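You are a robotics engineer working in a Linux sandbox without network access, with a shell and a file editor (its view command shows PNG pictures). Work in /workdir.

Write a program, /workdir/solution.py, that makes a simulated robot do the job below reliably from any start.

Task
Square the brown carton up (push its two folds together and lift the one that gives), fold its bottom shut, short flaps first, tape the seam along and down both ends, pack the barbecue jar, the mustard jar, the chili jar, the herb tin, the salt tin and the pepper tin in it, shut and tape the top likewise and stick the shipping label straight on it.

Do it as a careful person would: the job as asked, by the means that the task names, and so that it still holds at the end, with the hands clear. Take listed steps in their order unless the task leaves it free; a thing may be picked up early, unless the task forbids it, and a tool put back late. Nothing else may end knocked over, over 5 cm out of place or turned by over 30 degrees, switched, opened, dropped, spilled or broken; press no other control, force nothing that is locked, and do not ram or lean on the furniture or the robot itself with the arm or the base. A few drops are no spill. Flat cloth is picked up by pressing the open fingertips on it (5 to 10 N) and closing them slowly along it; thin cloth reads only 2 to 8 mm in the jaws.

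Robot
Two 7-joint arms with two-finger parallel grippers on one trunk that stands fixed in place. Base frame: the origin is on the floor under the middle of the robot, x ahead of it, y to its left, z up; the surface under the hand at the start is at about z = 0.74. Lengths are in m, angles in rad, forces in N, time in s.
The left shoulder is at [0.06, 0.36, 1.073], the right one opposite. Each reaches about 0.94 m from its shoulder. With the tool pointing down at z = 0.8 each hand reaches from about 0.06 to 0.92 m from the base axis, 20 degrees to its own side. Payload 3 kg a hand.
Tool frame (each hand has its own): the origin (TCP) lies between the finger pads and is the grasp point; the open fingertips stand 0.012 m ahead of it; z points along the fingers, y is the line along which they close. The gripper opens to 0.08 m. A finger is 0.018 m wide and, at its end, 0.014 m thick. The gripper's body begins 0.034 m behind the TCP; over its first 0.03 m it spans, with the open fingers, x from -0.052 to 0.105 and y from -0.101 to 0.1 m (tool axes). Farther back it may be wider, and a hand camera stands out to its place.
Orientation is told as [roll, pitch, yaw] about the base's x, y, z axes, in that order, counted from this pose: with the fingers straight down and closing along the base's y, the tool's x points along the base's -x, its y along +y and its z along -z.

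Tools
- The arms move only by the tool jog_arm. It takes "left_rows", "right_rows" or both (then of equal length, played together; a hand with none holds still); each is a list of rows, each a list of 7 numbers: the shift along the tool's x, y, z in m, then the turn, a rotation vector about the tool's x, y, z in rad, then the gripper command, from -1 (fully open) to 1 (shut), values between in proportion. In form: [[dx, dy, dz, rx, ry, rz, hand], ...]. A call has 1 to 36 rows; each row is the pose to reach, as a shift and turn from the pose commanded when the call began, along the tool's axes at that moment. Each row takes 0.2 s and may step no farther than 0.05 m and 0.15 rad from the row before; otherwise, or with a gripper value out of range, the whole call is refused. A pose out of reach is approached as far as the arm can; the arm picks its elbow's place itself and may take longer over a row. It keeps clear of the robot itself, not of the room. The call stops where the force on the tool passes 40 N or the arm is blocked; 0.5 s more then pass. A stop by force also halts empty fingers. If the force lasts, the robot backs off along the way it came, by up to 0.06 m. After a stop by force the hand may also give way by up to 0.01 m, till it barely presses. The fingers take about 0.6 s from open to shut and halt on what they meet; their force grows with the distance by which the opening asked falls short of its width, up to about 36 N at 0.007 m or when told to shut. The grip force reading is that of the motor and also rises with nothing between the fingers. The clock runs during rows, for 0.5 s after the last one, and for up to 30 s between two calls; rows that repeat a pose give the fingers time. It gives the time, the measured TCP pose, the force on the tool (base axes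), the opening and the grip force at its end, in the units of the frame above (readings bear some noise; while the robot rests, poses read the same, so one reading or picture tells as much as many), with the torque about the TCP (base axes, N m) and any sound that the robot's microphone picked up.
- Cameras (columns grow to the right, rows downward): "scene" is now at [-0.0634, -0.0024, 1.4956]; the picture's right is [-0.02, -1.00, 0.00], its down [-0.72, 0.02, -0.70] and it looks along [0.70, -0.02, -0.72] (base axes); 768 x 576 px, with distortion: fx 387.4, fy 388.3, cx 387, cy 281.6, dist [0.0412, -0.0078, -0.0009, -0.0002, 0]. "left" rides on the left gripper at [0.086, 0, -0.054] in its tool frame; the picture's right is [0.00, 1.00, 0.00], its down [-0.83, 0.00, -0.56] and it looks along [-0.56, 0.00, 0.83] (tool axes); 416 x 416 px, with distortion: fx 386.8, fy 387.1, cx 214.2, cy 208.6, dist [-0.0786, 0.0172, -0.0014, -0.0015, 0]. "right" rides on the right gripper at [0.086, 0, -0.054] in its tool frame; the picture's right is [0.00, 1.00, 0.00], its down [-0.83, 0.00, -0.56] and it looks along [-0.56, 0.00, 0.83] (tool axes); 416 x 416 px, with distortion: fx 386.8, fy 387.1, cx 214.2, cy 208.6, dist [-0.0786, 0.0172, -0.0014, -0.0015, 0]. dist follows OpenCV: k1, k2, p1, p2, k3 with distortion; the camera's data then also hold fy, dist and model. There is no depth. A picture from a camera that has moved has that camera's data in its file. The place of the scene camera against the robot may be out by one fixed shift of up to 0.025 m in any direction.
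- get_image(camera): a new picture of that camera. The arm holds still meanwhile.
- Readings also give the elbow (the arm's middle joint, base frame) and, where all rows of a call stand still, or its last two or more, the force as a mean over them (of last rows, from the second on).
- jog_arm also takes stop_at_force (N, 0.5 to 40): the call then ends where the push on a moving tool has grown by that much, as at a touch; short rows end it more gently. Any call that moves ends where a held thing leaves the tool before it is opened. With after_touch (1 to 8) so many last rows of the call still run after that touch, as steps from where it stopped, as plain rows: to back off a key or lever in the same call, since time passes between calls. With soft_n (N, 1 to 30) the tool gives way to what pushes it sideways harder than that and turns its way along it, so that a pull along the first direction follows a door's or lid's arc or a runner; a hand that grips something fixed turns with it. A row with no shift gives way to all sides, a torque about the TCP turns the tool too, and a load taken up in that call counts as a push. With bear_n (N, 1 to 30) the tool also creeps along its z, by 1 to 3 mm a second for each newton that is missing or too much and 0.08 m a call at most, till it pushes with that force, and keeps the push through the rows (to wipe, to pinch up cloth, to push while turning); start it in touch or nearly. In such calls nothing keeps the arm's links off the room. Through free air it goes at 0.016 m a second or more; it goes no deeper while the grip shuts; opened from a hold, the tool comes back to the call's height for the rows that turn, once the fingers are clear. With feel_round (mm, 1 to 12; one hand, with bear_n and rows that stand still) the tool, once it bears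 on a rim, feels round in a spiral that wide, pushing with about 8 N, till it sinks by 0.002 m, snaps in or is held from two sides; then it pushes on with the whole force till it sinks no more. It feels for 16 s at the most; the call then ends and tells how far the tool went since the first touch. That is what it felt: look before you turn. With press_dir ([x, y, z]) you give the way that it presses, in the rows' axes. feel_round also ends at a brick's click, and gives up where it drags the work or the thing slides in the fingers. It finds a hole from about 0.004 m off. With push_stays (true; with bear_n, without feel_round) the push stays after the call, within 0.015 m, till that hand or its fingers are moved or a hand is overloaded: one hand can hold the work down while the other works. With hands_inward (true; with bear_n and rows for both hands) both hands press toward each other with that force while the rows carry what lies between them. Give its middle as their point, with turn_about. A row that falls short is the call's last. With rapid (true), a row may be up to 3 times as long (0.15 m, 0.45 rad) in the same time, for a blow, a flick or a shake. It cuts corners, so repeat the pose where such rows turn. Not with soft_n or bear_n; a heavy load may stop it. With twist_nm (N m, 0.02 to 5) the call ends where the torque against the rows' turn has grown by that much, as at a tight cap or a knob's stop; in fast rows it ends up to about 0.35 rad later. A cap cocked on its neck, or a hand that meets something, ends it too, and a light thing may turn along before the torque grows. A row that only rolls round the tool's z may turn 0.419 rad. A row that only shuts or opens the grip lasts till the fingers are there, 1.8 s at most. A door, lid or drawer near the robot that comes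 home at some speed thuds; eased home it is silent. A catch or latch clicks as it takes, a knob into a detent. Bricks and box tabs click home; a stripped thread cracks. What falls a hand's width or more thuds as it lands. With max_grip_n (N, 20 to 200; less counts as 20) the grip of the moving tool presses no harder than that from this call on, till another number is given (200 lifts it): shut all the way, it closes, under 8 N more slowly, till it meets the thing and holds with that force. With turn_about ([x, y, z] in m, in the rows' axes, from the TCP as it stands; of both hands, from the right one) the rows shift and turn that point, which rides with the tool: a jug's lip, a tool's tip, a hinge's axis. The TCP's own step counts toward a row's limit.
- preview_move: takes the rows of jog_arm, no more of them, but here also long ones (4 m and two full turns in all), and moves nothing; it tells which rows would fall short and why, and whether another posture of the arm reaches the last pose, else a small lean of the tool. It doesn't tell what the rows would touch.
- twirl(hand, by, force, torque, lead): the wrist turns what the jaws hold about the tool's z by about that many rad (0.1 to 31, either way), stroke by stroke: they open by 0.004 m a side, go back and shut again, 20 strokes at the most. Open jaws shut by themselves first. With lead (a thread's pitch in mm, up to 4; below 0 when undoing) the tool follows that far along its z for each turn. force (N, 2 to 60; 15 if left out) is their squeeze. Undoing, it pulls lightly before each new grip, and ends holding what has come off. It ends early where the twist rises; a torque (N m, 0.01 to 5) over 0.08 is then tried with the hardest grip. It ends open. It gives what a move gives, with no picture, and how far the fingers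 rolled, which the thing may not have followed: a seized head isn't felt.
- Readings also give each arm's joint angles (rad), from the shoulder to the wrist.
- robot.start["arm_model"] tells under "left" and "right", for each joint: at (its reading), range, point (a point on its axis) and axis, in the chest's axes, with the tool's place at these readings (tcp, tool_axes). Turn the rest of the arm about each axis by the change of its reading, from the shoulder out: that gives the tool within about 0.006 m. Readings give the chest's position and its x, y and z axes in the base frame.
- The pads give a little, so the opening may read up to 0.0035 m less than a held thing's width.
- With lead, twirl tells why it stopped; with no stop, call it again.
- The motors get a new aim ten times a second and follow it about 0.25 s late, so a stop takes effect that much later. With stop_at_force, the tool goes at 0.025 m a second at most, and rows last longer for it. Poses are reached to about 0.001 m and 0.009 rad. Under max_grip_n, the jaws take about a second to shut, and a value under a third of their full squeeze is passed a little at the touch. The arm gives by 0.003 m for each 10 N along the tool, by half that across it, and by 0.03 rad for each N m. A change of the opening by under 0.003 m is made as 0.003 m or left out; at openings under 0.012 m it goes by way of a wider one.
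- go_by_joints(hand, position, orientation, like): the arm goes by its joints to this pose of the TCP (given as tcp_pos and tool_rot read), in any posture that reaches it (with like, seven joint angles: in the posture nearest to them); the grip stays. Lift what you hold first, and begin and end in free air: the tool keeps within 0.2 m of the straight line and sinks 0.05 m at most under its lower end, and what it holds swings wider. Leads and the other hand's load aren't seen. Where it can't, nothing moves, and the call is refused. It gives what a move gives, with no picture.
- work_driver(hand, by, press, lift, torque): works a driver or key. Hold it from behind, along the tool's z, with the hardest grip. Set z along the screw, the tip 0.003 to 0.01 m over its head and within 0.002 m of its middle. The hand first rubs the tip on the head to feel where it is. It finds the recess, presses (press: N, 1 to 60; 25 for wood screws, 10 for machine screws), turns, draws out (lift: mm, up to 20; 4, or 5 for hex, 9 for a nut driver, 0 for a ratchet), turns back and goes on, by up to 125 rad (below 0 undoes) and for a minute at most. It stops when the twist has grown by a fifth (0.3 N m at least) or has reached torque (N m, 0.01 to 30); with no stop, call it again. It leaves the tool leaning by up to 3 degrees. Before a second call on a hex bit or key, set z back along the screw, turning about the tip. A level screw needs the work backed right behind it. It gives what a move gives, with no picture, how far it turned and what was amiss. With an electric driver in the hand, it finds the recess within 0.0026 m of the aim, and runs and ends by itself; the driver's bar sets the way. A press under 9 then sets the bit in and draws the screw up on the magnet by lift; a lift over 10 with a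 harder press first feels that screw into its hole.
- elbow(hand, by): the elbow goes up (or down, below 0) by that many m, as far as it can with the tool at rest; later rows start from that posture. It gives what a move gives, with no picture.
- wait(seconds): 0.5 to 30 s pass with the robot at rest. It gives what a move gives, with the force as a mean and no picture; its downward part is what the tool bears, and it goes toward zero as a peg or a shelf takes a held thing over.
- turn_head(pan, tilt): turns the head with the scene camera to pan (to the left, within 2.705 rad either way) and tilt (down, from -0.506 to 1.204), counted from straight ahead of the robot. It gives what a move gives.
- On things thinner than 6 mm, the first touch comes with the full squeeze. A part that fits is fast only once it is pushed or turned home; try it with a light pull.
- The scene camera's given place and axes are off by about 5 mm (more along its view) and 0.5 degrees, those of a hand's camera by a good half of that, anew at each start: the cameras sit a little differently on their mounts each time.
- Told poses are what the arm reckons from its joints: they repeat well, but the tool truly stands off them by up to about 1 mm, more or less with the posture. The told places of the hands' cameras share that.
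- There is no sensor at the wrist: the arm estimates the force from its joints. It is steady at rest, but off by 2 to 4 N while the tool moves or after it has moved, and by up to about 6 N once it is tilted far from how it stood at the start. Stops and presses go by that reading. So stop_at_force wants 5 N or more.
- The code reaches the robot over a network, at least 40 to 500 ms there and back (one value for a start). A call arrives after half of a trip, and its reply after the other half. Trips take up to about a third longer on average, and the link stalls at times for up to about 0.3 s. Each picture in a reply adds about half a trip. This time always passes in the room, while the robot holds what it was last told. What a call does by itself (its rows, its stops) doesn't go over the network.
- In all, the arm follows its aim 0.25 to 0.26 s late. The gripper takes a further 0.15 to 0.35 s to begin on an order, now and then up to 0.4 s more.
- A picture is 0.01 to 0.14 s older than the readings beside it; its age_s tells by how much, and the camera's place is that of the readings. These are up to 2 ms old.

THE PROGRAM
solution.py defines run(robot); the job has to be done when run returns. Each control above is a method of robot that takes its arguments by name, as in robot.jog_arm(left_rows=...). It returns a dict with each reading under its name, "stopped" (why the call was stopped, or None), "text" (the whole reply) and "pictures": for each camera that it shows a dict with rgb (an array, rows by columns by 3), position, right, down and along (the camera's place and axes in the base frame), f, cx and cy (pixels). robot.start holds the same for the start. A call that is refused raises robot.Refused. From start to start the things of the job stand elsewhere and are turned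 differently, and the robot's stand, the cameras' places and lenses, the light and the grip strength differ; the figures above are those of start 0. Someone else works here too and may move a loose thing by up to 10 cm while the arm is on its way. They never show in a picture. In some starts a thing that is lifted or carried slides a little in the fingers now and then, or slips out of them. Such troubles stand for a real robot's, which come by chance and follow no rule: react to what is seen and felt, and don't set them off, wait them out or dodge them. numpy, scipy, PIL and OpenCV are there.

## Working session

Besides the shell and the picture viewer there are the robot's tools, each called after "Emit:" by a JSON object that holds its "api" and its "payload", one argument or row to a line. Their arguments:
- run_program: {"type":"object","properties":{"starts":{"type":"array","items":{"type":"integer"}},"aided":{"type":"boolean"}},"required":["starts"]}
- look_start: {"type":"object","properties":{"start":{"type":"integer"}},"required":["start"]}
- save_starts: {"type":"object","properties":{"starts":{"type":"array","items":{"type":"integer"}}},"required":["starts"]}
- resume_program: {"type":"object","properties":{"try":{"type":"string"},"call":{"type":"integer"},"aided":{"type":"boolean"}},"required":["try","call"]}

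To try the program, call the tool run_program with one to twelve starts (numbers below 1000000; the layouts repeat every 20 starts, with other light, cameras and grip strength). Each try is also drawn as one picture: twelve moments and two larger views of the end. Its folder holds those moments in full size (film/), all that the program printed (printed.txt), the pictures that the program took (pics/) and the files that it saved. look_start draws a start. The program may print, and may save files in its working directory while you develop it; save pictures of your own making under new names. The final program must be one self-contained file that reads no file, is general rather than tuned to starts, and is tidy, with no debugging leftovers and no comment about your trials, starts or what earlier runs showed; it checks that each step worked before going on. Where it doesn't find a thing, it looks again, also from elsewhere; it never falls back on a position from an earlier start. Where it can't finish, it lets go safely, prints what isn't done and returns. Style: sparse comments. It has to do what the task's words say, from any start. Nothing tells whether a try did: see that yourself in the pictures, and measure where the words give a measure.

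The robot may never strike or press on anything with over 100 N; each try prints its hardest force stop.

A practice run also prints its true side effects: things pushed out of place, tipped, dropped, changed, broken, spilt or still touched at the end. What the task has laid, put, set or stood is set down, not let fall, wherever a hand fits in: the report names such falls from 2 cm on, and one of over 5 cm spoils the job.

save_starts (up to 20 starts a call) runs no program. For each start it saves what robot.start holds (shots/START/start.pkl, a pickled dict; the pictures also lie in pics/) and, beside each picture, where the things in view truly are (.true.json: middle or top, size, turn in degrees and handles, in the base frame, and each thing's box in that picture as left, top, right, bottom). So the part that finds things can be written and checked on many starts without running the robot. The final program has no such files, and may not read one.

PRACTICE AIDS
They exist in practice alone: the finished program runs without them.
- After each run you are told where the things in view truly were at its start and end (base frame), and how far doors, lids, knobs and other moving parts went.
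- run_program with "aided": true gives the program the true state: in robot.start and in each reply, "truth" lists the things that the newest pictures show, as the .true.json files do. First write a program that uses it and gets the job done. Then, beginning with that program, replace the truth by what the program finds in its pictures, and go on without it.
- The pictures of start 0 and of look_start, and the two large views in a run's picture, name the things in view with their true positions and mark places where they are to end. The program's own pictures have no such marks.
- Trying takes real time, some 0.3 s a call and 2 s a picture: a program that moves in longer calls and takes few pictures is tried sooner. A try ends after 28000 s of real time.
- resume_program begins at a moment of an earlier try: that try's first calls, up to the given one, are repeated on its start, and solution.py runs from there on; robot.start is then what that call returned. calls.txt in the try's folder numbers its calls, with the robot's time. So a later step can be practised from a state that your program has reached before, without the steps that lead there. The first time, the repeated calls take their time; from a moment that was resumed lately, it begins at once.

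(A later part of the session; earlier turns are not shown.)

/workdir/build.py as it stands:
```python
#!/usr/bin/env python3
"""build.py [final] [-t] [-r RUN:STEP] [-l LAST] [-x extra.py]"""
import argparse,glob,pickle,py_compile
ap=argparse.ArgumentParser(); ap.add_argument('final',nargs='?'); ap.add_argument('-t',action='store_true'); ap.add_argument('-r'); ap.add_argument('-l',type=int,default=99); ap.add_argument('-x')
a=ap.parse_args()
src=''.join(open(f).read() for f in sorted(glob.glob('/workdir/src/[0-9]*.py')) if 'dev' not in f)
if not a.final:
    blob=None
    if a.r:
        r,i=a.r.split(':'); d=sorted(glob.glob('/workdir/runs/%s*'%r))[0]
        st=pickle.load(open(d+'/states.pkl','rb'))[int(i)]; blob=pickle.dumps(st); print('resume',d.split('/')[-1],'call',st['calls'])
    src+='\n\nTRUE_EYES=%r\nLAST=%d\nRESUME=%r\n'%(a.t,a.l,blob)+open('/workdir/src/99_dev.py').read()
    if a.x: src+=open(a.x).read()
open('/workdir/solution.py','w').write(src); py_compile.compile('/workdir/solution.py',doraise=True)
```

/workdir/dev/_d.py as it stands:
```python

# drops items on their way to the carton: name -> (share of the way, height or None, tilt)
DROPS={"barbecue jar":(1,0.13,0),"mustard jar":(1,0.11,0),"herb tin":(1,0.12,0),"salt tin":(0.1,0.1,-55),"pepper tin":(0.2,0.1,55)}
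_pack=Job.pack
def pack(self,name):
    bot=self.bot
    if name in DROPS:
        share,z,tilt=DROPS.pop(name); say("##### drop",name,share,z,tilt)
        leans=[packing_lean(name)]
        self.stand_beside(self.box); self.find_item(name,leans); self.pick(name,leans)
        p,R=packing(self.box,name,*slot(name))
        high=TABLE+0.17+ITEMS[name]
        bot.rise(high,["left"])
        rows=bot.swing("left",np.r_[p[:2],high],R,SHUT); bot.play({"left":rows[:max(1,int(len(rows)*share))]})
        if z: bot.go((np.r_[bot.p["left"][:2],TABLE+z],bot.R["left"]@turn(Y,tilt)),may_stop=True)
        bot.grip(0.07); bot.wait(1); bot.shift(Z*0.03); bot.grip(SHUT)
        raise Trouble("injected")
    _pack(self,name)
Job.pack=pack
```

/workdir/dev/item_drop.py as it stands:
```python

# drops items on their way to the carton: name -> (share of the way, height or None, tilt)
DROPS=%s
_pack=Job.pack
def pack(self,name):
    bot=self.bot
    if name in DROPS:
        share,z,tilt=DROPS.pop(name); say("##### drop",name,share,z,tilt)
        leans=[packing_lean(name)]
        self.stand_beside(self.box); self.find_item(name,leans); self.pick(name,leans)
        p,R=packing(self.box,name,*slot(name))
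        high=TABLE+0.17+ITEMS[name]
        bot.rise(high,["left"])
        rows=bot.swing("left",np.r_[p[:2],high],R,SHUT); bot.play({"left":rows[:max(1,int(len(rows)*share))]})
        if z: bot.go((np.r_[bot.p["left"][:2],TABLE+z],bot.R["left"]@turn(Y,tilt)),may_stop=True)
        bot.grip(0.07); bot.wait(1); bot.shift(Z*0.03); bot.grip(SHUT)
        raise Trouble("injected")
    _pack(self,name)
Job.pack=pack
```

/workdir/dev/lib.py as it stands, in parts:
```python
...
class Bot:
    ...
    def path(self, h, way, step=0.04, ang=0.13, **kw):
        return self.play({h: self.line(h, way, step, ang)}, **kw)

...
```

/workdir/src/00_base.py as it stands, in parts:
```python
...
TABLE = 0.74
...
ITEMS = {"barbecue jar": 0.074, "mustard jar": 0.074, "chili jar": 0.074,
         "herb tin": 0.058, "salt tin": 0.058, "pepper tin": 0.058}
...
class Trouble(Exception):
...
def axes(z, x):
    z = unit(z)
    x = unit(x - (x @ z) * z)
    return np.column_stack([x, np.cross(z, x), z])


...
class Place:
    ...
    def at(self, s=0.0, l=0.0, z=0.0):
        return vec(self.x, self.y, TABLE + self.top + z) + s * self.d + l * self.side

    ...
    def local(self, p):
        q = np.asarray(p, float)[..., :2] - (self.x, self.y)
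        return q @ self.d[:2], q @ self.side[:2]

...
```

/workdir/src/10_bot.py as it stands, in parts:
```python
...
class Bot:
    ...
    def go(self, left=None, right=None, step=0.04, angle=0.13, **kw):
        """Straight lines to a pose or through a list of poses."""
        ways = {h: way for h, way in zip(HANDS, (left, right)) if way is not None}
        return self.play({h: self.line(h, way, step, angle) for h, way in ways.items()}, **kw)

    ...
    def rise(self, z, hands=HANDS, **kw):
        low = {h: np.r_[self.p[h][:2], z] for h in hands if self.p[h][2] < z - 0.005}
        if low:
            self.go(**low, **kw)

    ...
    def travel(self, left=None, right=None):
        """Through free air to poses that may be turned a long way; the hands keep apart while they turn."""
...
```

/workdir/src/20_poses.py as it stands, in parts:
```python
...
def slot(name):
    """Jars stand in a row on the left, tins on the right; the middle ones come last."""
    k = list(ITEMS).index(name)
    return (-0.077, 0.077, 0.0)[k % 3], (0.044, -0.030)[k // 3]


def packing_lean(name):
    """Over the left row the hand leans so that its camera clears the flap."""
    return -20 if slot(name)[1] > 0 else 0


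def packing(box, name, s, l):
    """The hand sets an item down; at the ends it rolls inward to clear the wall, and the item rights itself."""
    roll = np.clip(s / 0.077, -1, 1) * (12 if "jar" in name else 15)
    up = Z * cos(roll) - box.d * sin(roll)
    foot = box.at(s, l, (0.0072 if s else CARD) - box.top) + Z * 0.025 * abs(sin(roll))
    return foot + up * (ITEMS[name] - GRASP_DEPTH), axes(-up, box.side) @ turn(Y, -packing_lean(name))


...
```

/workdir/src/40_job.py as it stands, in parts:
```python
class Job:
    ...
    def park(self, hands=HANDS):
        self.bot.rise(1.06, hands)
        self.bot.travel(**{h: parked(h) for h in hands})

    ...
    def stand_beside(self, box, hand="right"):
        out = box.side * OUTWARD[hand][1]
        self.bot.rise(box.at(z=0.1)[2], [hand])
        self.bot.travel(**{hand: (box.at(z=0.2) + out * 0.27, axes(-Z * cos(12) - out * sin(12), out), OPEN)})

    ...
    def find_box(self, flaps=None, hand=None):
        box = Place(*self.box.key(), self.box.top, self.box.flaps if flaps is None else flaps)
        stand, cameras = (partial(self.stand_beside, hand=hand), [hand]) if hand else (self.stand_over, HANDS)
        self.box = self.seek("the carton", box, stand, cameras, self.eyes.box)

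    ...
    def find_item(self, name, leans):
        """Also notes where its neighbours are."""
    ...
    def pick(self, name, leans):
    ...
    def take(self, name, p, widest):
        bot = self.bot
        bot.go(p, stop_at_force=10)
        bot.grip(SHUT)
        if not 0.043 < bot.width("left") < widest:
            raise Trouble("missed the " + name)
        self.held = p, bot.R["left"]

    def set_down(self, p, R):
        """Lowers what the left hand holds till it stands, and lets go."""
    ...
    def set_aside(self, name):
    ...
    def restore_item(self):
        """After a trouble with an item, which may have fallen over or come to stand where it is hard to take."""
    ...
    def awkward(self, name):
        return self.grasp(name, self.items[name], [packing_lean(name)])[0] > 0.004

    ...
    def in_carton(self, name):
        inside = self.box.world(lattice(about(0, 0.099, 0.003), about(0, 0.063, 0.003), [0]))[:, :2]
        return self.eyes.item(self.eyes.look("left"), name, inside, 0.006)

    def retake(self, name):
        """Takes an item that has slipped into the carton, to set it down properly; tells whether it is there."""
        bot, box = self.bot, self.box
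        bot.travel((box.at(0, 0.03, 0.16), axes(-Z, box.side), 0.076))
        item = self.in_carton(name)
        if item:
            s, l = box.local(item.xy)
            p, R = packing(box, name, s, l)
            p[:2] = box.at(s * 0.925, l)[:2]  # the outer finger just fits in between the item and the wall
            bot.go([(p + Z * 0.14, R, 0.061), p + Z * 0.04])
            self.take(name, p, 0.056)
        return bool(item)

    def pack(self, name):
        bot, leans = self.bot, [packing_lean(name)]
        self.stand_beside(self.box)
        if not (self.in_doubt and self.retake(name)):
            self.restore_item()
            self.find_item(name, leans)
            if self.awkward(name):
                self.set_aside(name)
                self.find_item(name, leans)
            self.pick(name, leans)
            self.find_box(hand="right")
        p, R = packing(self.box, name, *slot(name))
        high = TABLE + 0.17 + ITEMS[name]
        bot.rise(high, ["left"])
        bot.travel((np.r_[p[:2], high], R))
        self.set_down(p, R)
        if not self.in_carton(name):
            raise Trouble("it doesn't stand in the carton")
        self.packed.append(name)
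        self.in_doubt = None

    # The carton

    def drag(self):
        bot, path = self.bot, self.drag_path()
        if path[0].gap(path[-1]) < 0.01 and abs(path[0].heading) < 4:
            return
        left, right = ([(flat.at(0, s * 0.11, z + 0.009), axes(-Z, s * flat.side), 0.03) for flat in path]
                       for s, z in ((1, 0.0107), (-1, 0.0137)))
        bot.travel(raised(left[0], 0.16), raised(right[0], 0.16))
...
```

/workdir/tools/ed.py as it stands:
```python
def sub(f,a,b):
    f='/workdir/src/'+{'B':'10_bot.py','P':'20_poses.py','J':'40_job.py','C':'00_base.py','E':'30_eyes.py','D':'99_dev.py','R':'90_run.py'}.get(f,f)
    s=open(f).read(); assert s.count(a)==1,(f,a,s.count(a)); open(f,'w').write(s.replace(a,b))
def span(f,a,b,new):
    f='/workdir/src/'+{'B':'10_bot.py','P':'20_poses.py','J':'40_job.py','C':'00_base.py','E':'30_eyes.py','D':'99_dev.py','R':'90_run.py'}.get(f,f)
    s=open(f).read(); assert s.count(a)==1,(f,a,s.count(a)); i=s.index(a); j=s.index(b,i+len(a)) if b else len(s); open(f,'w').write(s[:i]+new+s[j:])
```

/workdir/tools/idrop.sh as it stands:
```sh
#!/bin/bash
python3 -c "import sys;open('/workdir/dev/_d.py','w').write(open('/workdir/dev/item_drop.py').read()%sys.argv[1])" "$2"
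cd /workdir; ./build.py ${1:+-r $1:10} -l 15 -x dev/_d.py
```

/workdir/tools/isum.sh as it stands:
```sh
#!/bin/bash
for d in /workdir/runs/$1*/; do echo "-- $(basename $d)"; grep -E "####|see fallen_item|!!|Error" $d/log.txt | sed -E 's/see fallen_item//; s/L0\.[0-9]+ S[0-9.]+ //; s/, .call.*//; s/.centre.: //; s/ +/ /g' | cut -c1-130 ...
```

Emit:
{"api": "resume_program", "payload": {
  "try": "086_start52",
  "call": 313,
  "aided": true
}}

```text
start 52: the program ran to its end; ended at 824 s after 119 calls; force stops 0; side effects: mustard jar was let fall 3 cm into its place; picture: runs/092_start52/film.png
truly, at the start (base frame, m): brown carton middle [0.478, -0.029, 0.742], turned -83.0 degrees; barbecue jar middle [0.399, 0.165, 0.777], turned -96.0 degrees; brown carton inside top [0.434, -0.035, 0.828], turned -83.0 degrees; mustard jar middle [0.573, 0.185, 0.777], turned 144.0 degrees; chili jar middle [0.7, 0.163, 0.777], turned 31.0 degrees; herb tin middle [0.477, 0.249, 0.769], turned -91.0 degrees; salt tin middle [0.397, 0.329, 0.769], turned -130.0 degrees; pepper tin middle [0.691, 0.295, 0.769], turned 125.0 degrees; shipping label middle [0.642, -0.609, 0.815], turned -66.0 degrees; brown carton back wall middle [0.5, -0.198, 0.752], turned to 178.0 degrees (shut 90.0, open 0.0); brown carton back top flap middle [0.594, -0.185, 0.752], turned to 0.0 degrees (shut 90.0, open 0.0); brown carton back bottom flap middle [0.407, -0.21, 0.752], turned to 0.0 degrees (shut 90.0, open 0.0); brown carton front top flap middle [0.571, -0.017, 0.742], turned to 0.0 degrees (shut 90.0, open 0.0); brown carton left wall middle [0.474, 0.006, 0.749], turned to 2.0 degrees (shut 90.0, open 0.0); brown carton left top flap middle [0.563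, 0.017, 0.749], turned to 0.0 degrees (shut 90.0, open 0.0); brown carton front bottom flap middle [0.385, -0.041, 0.742], turned to 0.0 degrees (shut 90.0, open 0.0)
truly, at the end (base frame, m): brown carton middle [0.476, 0.029, 0.792], turned 32.0 degrees; barbecue jar middle [0.453, -0.034, 0.784], turned -105.0 degrees; brown carton inside top [0.522, -0.045, 0.748], turned 32.0 degrees; mustard jar middle [0.576, 0.038, 0.784], turned 133.0 degrees; chili jar middle [0.7, 0.163, 0.777], turned 31.0 degrees; herb tin middle [0.501, 0.348, 0.769], turned -88.0 degrees; salt tin middle [0.397, 0.329, 0.769], turned -130.0 degrees; pepper tin middle [0.691, 0.295, 0.769], turned 125.0 degrees; shipping label middle [0.642, -0.609, 0.815], turned -66.0 degrees; brown carton right top flap middle [0.661, 0.044, 0.857], turned to -65.8 degrees (shut 90.0, open 0.0); brown carton front top flap middle [0.456, 0.061, 0.864], turned to -60.4 degrees (shut 90.0, open 0.0); brown carton back top flap middle [0.593, -0.147, 0.866], turned to -59.2 degrees (shut 90.0, open 0.0); brown carton right wall middle [0.628, 0.021, 0.793], turned to 87.8 degrees (shut 90.0, open 0.0); brown carton back wall middle [0.573, -0.115, 0.793], turned to 92.2 degrees (shut 90.0, open 0.0); brown carton left top flap middle [0.388, -0.13, 0.856], turned to -67.9 degrees (shut 90.0, open 0.0); brown carton right bottom flap middle [0.592, -0.003, 0.746], turned to 89.7 degrees (shut 90.0, open 0.0)
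truly, parts that move: brown carton back wall turns from 90 (shut) to 0 (open) degrees: 178 at the start, 92.2 to 178 on the way, 92.2 at the end; brown carton back top flap turns from 90 (shut) to 0 (open) degrees: 0 at the start, -59.4 to 0 on the way, -59.2 at the end; brown carton back bottom flap turns from 90 (shut) to 0 (open) degrees: 0 at the start, 0 to 90 on the way, 89.9 at the end; brown carton front top flap turns from 90 (shut) to 0 (open) degrees: 0 at the start, -60.6 to 0 on the way, -60.4 at the end; brown carton left wall turns from 90 (shut) to 0 (open) degrees: 2 at the start, 2 to 87.8 on the way, 87.8 at the end; brown carton left top flap turns from 90 (shut) to 0 (open) degrees: 0 at the start, -68.1 to 0 on the way, -67.9 at the end; brown carton front bottom flap turns from 90 (shut) to 0 (open) degrees: 0 at the start, 0 to 90.1 on the way, 89.9 at the end; brown carton right top flap turns from 90 (shut) to 0 (open) degrees: -65.7 at the start, -72.6 to -65.5 on the way, -65.8 at the end
pack the barbecue jar: injected
pack the barbecue jar: a move fell short (stopped in row 2 (left hand): the force on the tool changed by as much as was asked; the commanded pose now 
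pack the mustard jar: injected
pack the mustard jar: a move fell short (stopped in row 2 (left hand): the force on the tool changed by as much as was asked; the commanded pose now l
pack the mustard jar: a move fell short (stopped in row 2 (left hand): the force on the tool changed by as much as was asked; the commanded pose now l
pack the mustard jar: a move fell short (stopped in row 2 (left hand): the force on the tool changed by as much as was asked; the commanded pose now l
FAILED in pack the mustard jar Trouble('gave up')
```

```bash
cd /workdir && python3 - <<'E'
import sys; sys.path.insert(0,'tools')
from ed import *
span('J','    def retake(self, name):','    # The carton','''    def retake(self, name):
        """Tells whether an item has slipped into the carton, and takes it again where a finger fits in beside it."""
        bot = self.bot
        self.park(["left"])
        self.find_box(hand="right")
        box = self.box
        bot.travel((box.at(0, 0.03, 0.16), axes(-Z, box.side), 0.076))
        item = self.in_carton(name)
        if item and abs(box.local(item.xy)[0]) < 0.08:
            s, l = box.local(item.xy)
            p, R = packing(box, name, s, l)
            p[:2] = box.at(s * 0.925, l)[:2]
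            bot.go([(p + Z * 0.14, R, 0.061), p + Z * 0.04])
            self.take(name, p, 0.056)
        return bool(item)

    def pack(self, name):
        bot, leans = self.bot, [packing_lean(name)]
        self.stand_beside(self.box)
        if not (self.in_doubt and self.retake(name)):
            self.restore_item()
            self.find_item(name, leans)
            if self.awkward(name):
                self.set_aside(name)
                self.find_item(name, leans)
            self.pick(name, leans)
            self.find_box(hand="right")
        if self.held:
            p, R = packing(self.box, name, *slot(name))
            high = TABLE + 0.17 + ITEMS[name]
            bot.rise(high, ["left"])
            bot.travel((np.r_[p[:2], high], R))
            self.set_down(p, R)
        if not self.in_carton(name):
            raise Trouble("it doesn't stand in the carton")
        self.packed.append(name)
        self.in_doubt = None

''')
E
tools/idrop.sh 086_start52 '{"mustard jar":(1,0.11,0),"chili jar":(1,0.13,0),"herb tin":(0.1,0.1,55),"salt tin":(0.1,0.1,-55),"pepper tin":(0.2,0.1,55)}'
```

```text
resume 086_start52 call 313
```

Emit:
{"api": "resume_program", "payload": {
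  "try": "086_start52",
  "call": 313,
  "aided": true
}}

```text
start 52: the program ran to its end; ended at 1226 s after 355 calls; force stops 0; side effects: mo chili was dropped, not set down; mo pepper was dropped, not set down; chili jar was let fall 5 cm into its place; pepper tin was let fall 6 cm into its place; picture: runs/093_start52/film.png
truly, at the start (base frame, m): brown carton middle [0.478, -0.029, 0.742], turned -83.0 degrees; barbecue jar middle [0.399, 0.165, 0.777], turned -96.0 degrees; brown carton inside top [0.434, -0.035, 0.828], turned -83.0 degrees; mustard jar middle [0.573, 0.185, 0.777], turned 144.0 degrees; chili jar middle [0.7, 0.163, 0.777], turned 31.0 degrees; herb tin middle [0.477, 0.249, 0.769], turned -91.0 degrees; salt tin middle [0.397, 0.329, 0.769], turned -130.0 degrees; pepper tin middle [0.691, 0.295, 0.769], turned 125.0 degrees; shipping label middle [0.642, -0.609, 0.815], turned -66.0 degrees; brown carton back wall middle [0.5, -0.198, 0.752], turned to 178.0 degrees (shut 90.0, open 0.0); brown carton back top flap middle [0.594, -0.185, 0.752], turned to 0.0 degrees (shut 90.0, open 0.0); brown carton back bottom flap middle [0.407, -0.21, 0.752], turned to 0.0 degrees (shut 90.0, open 0.0); brown carton front top flap middle [0.571, -0.017, 0.742], turned to 0.0 degrees (shut 90.0, open 0.0); brown carton left wall middle [0.474, 0.006, 0.749], turned to 2.0 degrees (shut 90.0, open 0.0); brown carton left top flap middle [0.563, 0.017, 0.749], turned to 0.0 degrees (shut 90.0, open 0.0); brown carton front bottom flap middle [0.385, -0.041, 0.742], turned to 0.0 degrees (shut 90.0, open 0.0)
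truly, at the end (base frame, m): brown carton middle [0.465, 0.019, 0.792], turned 32.0 degrees; barbecue jar middle [0.424, -0.053, 0.784], turned -106.0 degrees; brown carton inside top [0.51, -0.055, 0.748], turned 32.0 degrees; mustard jar middle [0.56, 0.029, 0.784], turned 133.0 degrees; chili jar middle [0.488, -0.013, 0.78], turned 98.0 degrees; herb tin middle [0.472, -0.113, 0.776], turned -107.0 degrees; salt tin middle [0.588, -0.04, 0.776], turned -93.0 degrees; pepper tin middle [0.659, 0.221, 0.765], turned 49.0 degrees; shipping label middle [0.642, -0.609, 0.815], turned -66.0 degrees; brown carton back top flap middle [0.581, -0.157, 0.865], turned to -59.3 degrees (shut 90.0, open 0.0); brown carton right top flap middle [0.649, 0.033, 0.857], turned to -65.8 degrees (shut 90.0, open 0.0); red tape gun middle [0.591, -0.385, 0.769], turned 1.0 degrees; brown carton front top flap middle [0.445, 0.051, 0.864], turned to -60.5 degrees (shut 90.0, open 0.0); brown carton right wall middle [0.617, 0.011, 0.792], turned to 87.8 degrees (shut 90.0, open 0.0); brown carton back wall middle [0.562, -0.125, 0.793], turned to 92.2 degrees (shut 90.0, open 0.0); brown carton left top flap middle [0.377, -0.14, 0.855], turned to -68.0 degrees (shut 90.0, open 0.0)
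truly, parts that move: brown carton back wall turns from 90 (shut) to 0 (open) degrees: 178 at the start, 92.2 to 178 on the way, 92.2 at the end; brown carton back top flap turns from 90 (shut) to 0 (open) degrees: 0 at the start, -59.4 to 0 on the way, -59.3 at the end; brown carton back bottom flap turns from 90 (shut) to 0 (open) degrees: 0 at the start, 0 to 90 on the way, 89.9 at the end; brown carton front top flap turns from 90 (shut) to 0 (open) degrees: 0 at the start, -60.6 to 0 on the way, -60.5 at the end; brown carton left wall turns from 90 (shut) to 0 (open) degrees: 2 at the start, 2 to 87.8 on the way, 87.8 at the end; brown carton left top flap turns from 90 (shut) to 0 (open) degrees: 0 at the start, -68.1 to 0 on the way, -68 at the end; brown carton front bottom flap turns from 90 (shut) to 0 (open) degrees: 0 at the start, 0 to 90.1 on the way, 89.9 at the end; brown carton right top flap turns from 90 (shut) to 0 (open) degrees: -65.7 at the start, -87.6 to -65.7 on the way, -65.8 at the end
pack the mustard jar: injected
pack the chili jar: injected
pack the herb tin: injected
pack the salt tin: injected
pack the pepper tin: injected
pack the pepper tin: a move fell short (out of reach)
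pack the pepper tin: a move fell short (out of reach)
pack the pepper tin: a move fell short (out of reach)
FAILED in pack the pepper tin Trouble('gave up')
```

```bash
cd /workdir && tools/isum.sh 093; grep -B2 "!! pack the pepper tin: a move" runs/093*/log.txt | cut -c1-330 | sed -E 's/ +/ /g'; grep -A22 "!! pack the chili jar: injected" runs/093*/log.txt | grep -E "take|see item|set_down" | cut -c1-130| sed -E 's/ +/ /g'
```

```text
-- 093_start52
##### drop mustard jar 1 0.11 0
!! pack the mustard jar: injected
##### drop chili jar 1 0.13 0
!! pack the chili jar: injected
##### drop herb tin 0.1 0.1 55
!! pack the herb tin: injected
 herb tin [ 0.502 0.304 219.423] 0.41 err 1 mm 39.4 deg 90 | {[0.502, 0.303, 0.765], 'tilt': 89
 herb tin [ 0.559 0.451 207.078] 0.26 err 1 mm 27.1 deg 90 | {[0.56, 0.449, 0.764], 'tilt': 89
 herb tin [ 0.56 0.451 -0.041] 0.34 err 1 mm -0.0 deg 0 | {[0.561, 0.449, 0.769], 'tilt': 0
##### drop salt tin 0.1 0.1 -55
!! pack the salt tin: injected
 salt tin [ 0.412 0.3 34.74 ] 0.19 err 2 mm 34.7 deg 90 | {[0.413, 0.297, 0.765], 'tilt': 89
 salt tin [ 0.417 0.301 20.465] 0.24 err 2 mm 20.5 deg 90 | {[0.418, 0.299, 0.765], 'tilt': 89
 salt tin [0.421 0.302 2.895] 0.28 err 1 mm 2.9 deg 0 | {[0.421, 0.301, 0.769], 'tilt': 0
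##### drop pepper tin 0.2 0.1 55
!! pack the pepper tin: injected
!! pack the pepper tin: a move fell short (out of reach)
!! pack the pepper tin: a move fell short (out of reach)
!! pack the pepper tin: a move fell short (out of reach)
!! FAILED in pack the pepper tin Trouble('gave up')
 646 1199.6 87>pack:2048>pack:1366>stand_beside:1099 | r [ 0.655 -0.279 1.044] F[ 0 1 -1] w0.0794 q[-0.1 0.2 0.2 1.8 0.1 1.2 -2.1]
 647 1201.2 ack:2048>pack:1367>retake:1351>park:1034 | l [0.668 0.207 0.989] F[-2 -1 -1] w0.0201 q[ 0.5 1.2 -0.2 0.5 -0.3 2.3 -0.7] >> left hand out of reach, approached as far as the arm can: row 2 (row 2: the arm is stretched; short by 0.036 m and 0.0 rad)
!! pack the pepper tin: a move fell short (out of reach)
--
 653 1208.7 87>pack:2048>pack:1366>stand_beside:1099 | r [ 0.654 -0.279 1.045] F[0 0 1] w0.0794 q[-0.1 0.2 0.2 1.8 0.1 1.2 -2.1]
 654 1209.9 ack:2048>pack:1367>retake:1351>park:1034 | l [0.664 0.207 1.017] F[-3 -2 0] w0.0399 q[ 0.5 1.2 -0.4 0.5 -0.2 2.3 -0.7] >> left hand out of reach, approached as far as the arm can: row 1 (row 1: the arm is stretched; short by 0.018 m and 0.0 rad)
!! pack the pepper tin: a move fell short (out of reach)
--
 660 1217.7 87>pack:2048>pack:1366>stand_beside:1099 | r [ 0.654 -0.279 1.045] F[ 2 1 -1] w0.0794 q[-0.1 0.2 0.2 1.8 0.1 1.2 -2.1]
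 661 1219.0 ack:2048>pack:1367>retake:1351>park:1034 | l [0.661 0.209 1.039] F[-1 -1 -2] w0.0600 q[ 0.6 1.2 -0.6 0.5 -0.1 2.4 -0.8] >> left hand out of reach, approached as far as the arm can: row 1 (row 1: the arm is stretched; short by 0.021 m and 0.0 rad)
!! pack the pepper tin: a move fell short (out of reach)
 406 788.3 ack:2048>pack:1367>retake:1351>park:1035 | l [0.502 0.024 1.069] F[-3 -3 0] w0.0201 q[ 0.5 0.2 0.2 1.7 -0.1 1.5 -0.3]
 407 792.3 ack:2048>pack:1367>retake:1351>park:1035 | l [0.301 0.5 1.13 ] F[-3 -2 0] w0.0201 q[-0.1 -1. -0.3 2.7 -0.3 1.4 -0.2]
 408 795.3 ack:2048>pack:1367>retake:1351>park:1035 | l [0.3 0.5 1.13] F[-2 -2 -1] w0.0201 q[-0.8 -0.9 0.2 2.7 0.2 1.4 -0.7]
 409 796.3 ack:2048>pack:1367>retake:1351>park:1035 | l [0.3 0.501 1.13 ] F[-2 -2 -1] w0.0201 q[-0.8 -0.9 0.2 2.7 0.2 1.4 -0.7]
 413 803.2 ried:987>pack:2048>pack:1367>retake:1354 | l [0.497 0.023 1.007] F[-2 -3 0] w0.0760 q[-0.5 0.2 1.2 2.1 -0.2 1. -0.2]
 414 805.1 ried:987>pack:2048>pack:1367>retake:1354 | l [0.497 0.024 1.005] F[-1 -1 0] w0.0760 q[-0. 0.1 0.7 2.1 -0.1 0.9 -0.3]
 415 806.9 ried:987>pack:2048>pack:1367>retake:1354 | l [0.497 0.023 1.005] F[-1 0 0] w0.0760 q[ 0.4 0.1 0.2 2.1 -0. 0.9 -0.3]
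 416 808.2 ried:987>pack:2048>pack:1367>retake:1354 | l [ 0.497 -0.023 1.006] F[-2 -1 0] w0.0760 q[ 0.5 0.2 0.2 2. -0.1 0.9 -0.3]
 see item chili jar [ 0.493 -0.008 0. ] L1.00 0.78 err 1 mm 0.0 deg 
 418 810.8 ried:987>pack:2048>pack:1367>retake:1360 | l [ 0.493 -0.008 0.858] F[-2 -1 0] w0.0612 q[ 0.6 0.5 0.2 1.9 -0.2 1.1 -0.1]
 419 813.2 ack:2048>pack:1367>retake:1361>take:1240 | l [ 0.494 -0.008 0.817] F[-3 0 1] w0.0612 q[ 0.6 0.6 0.2 1.9 -0.3 1. -0.1]
 420 815.6 ack:2048>pack:1367>retake:1361>take:1241 | l [ 0.493 -0.008 0.817] F[-3 0 1] w0.0486 q[ 0.6 0.6 0.2 1.9 -0.3 1. -0.1]
```

```bash
cd /workdir && grep -A9 -E "^ 420 " runs/093*/log.txt | cut -c1-200| sed -E 's/ +/ /g; s/q\[[^]]*\]//'; grep -E "take:|====|###" runs/093*/log.txt | cut -c1-110| sed -E 's/ +/ /g' | sed -n 3,9p
```

```text
 420 815.6 ack:2048>pack:1367>retake:1361>take:1241 | l [ 0.493 -0.008 0.817] F[-3 0 1] w0.0486 
 421 817.6 ttempt:995>tried:987>pack:2048>pack:1378 | l [ 0.493 -0.007 0.984] F[-1 -1 -3] w0.0486 
 422 818.7 ttempt:995>tried:987>pack:2048>pack:1379 | l [0.493 0.024 0.985] F[ 0 -2 -1] w0.0486 
 423 819.7 ttempt:995>tried:987>pack:2048>pack:1379 | l [0.49 0.024 0.985] F[ 0 0 -2] w0.0486 
 424 820.9 ttempt:995>tried:987>pack:2048>pack:1379 | l [ 0.489 -0.011 0.984] F[ 0 0 -1] w0.0486 
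 425 822.9 ed:987>pack:2048>pack:1380>set_down:1249 | l [ 0.49 -0.012 0.831] F[-1 -2 -2] w0.0486 
 426 825.3 ed:987>pack:2048>pack:1380>set_down:1250 | l [ 0.489 -0.011 0.818] F[-2 -2 -4] w0.0486  >> stopped in row 7 (left hand): the force on the tool changed by as
 427 826.9 ed:987>pack:2048>pack:1380>set_down:1251 | l [ 0.489 -0.011 0.818] F[-2 -2 -1] w0.0585 
 428 828.8 ed:987>pack:2048>pack:1380>set_down:1253 | l [ 0.496 -0.021 0.961] F[-2 0 -1] w0.0585 
 see item chili jar [ 0.489 -0.012 0. ] L1.00 0.65 err 1 mm 0.0 deg 
##### drop mustard jar 1 0.11 0
 351 701.6 >tried:987>pack:2040>pick:1235>take:1240 | l [0.599 0.278 0.809] F[-1 -1 0] w0.0756 q[ 0.2 0.5 -0. 
 352 703.8 >tried:987>pack:2040>pick:1235>take:1241 | l [0.599 0.279 0.809] F[-1 -2 1] w0.0509 q[ 0.2 0.5 -0. 
 366 725.7 ack:2048>pack:1367>retake:1351>park:1035 | l [0.55 0.025 1.07 ] F[-2 -3 0] w0.0201 q[ 0.6 0.3 0.2 1
 367 730.0 ack:2048>pack:1367>retake:1351>park:1035 | l [0.3 0.499 1.131] F[-2 -1 0] w0.0201 q[-0. -1. -0.4 2
 368 732.3 ack:2048>pack:1367>retake:1351>park:1035 | l [0.301 0.499 1.13 ] F[-2 -1 0] w0.0201 q[-0.8 -0.9 0.2
 369 734.1 ack:2048>pack:1367>retake:1351>park:1035 | l [0.299 0.501 1.13 ] F[-2 0 0] w0.0201 q[-0.8 -0.9 0.2 
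```

```bash
cd /workdir && python3 - <<'E'
import sys; sys.path.insert(0,'tools')
from ed import *
sub('J','self.bot.rise(1.06, hands)','self.bot.rise(1.06, hands, may_stop=True)')
E
./build.py
```

```text
(no output)
```

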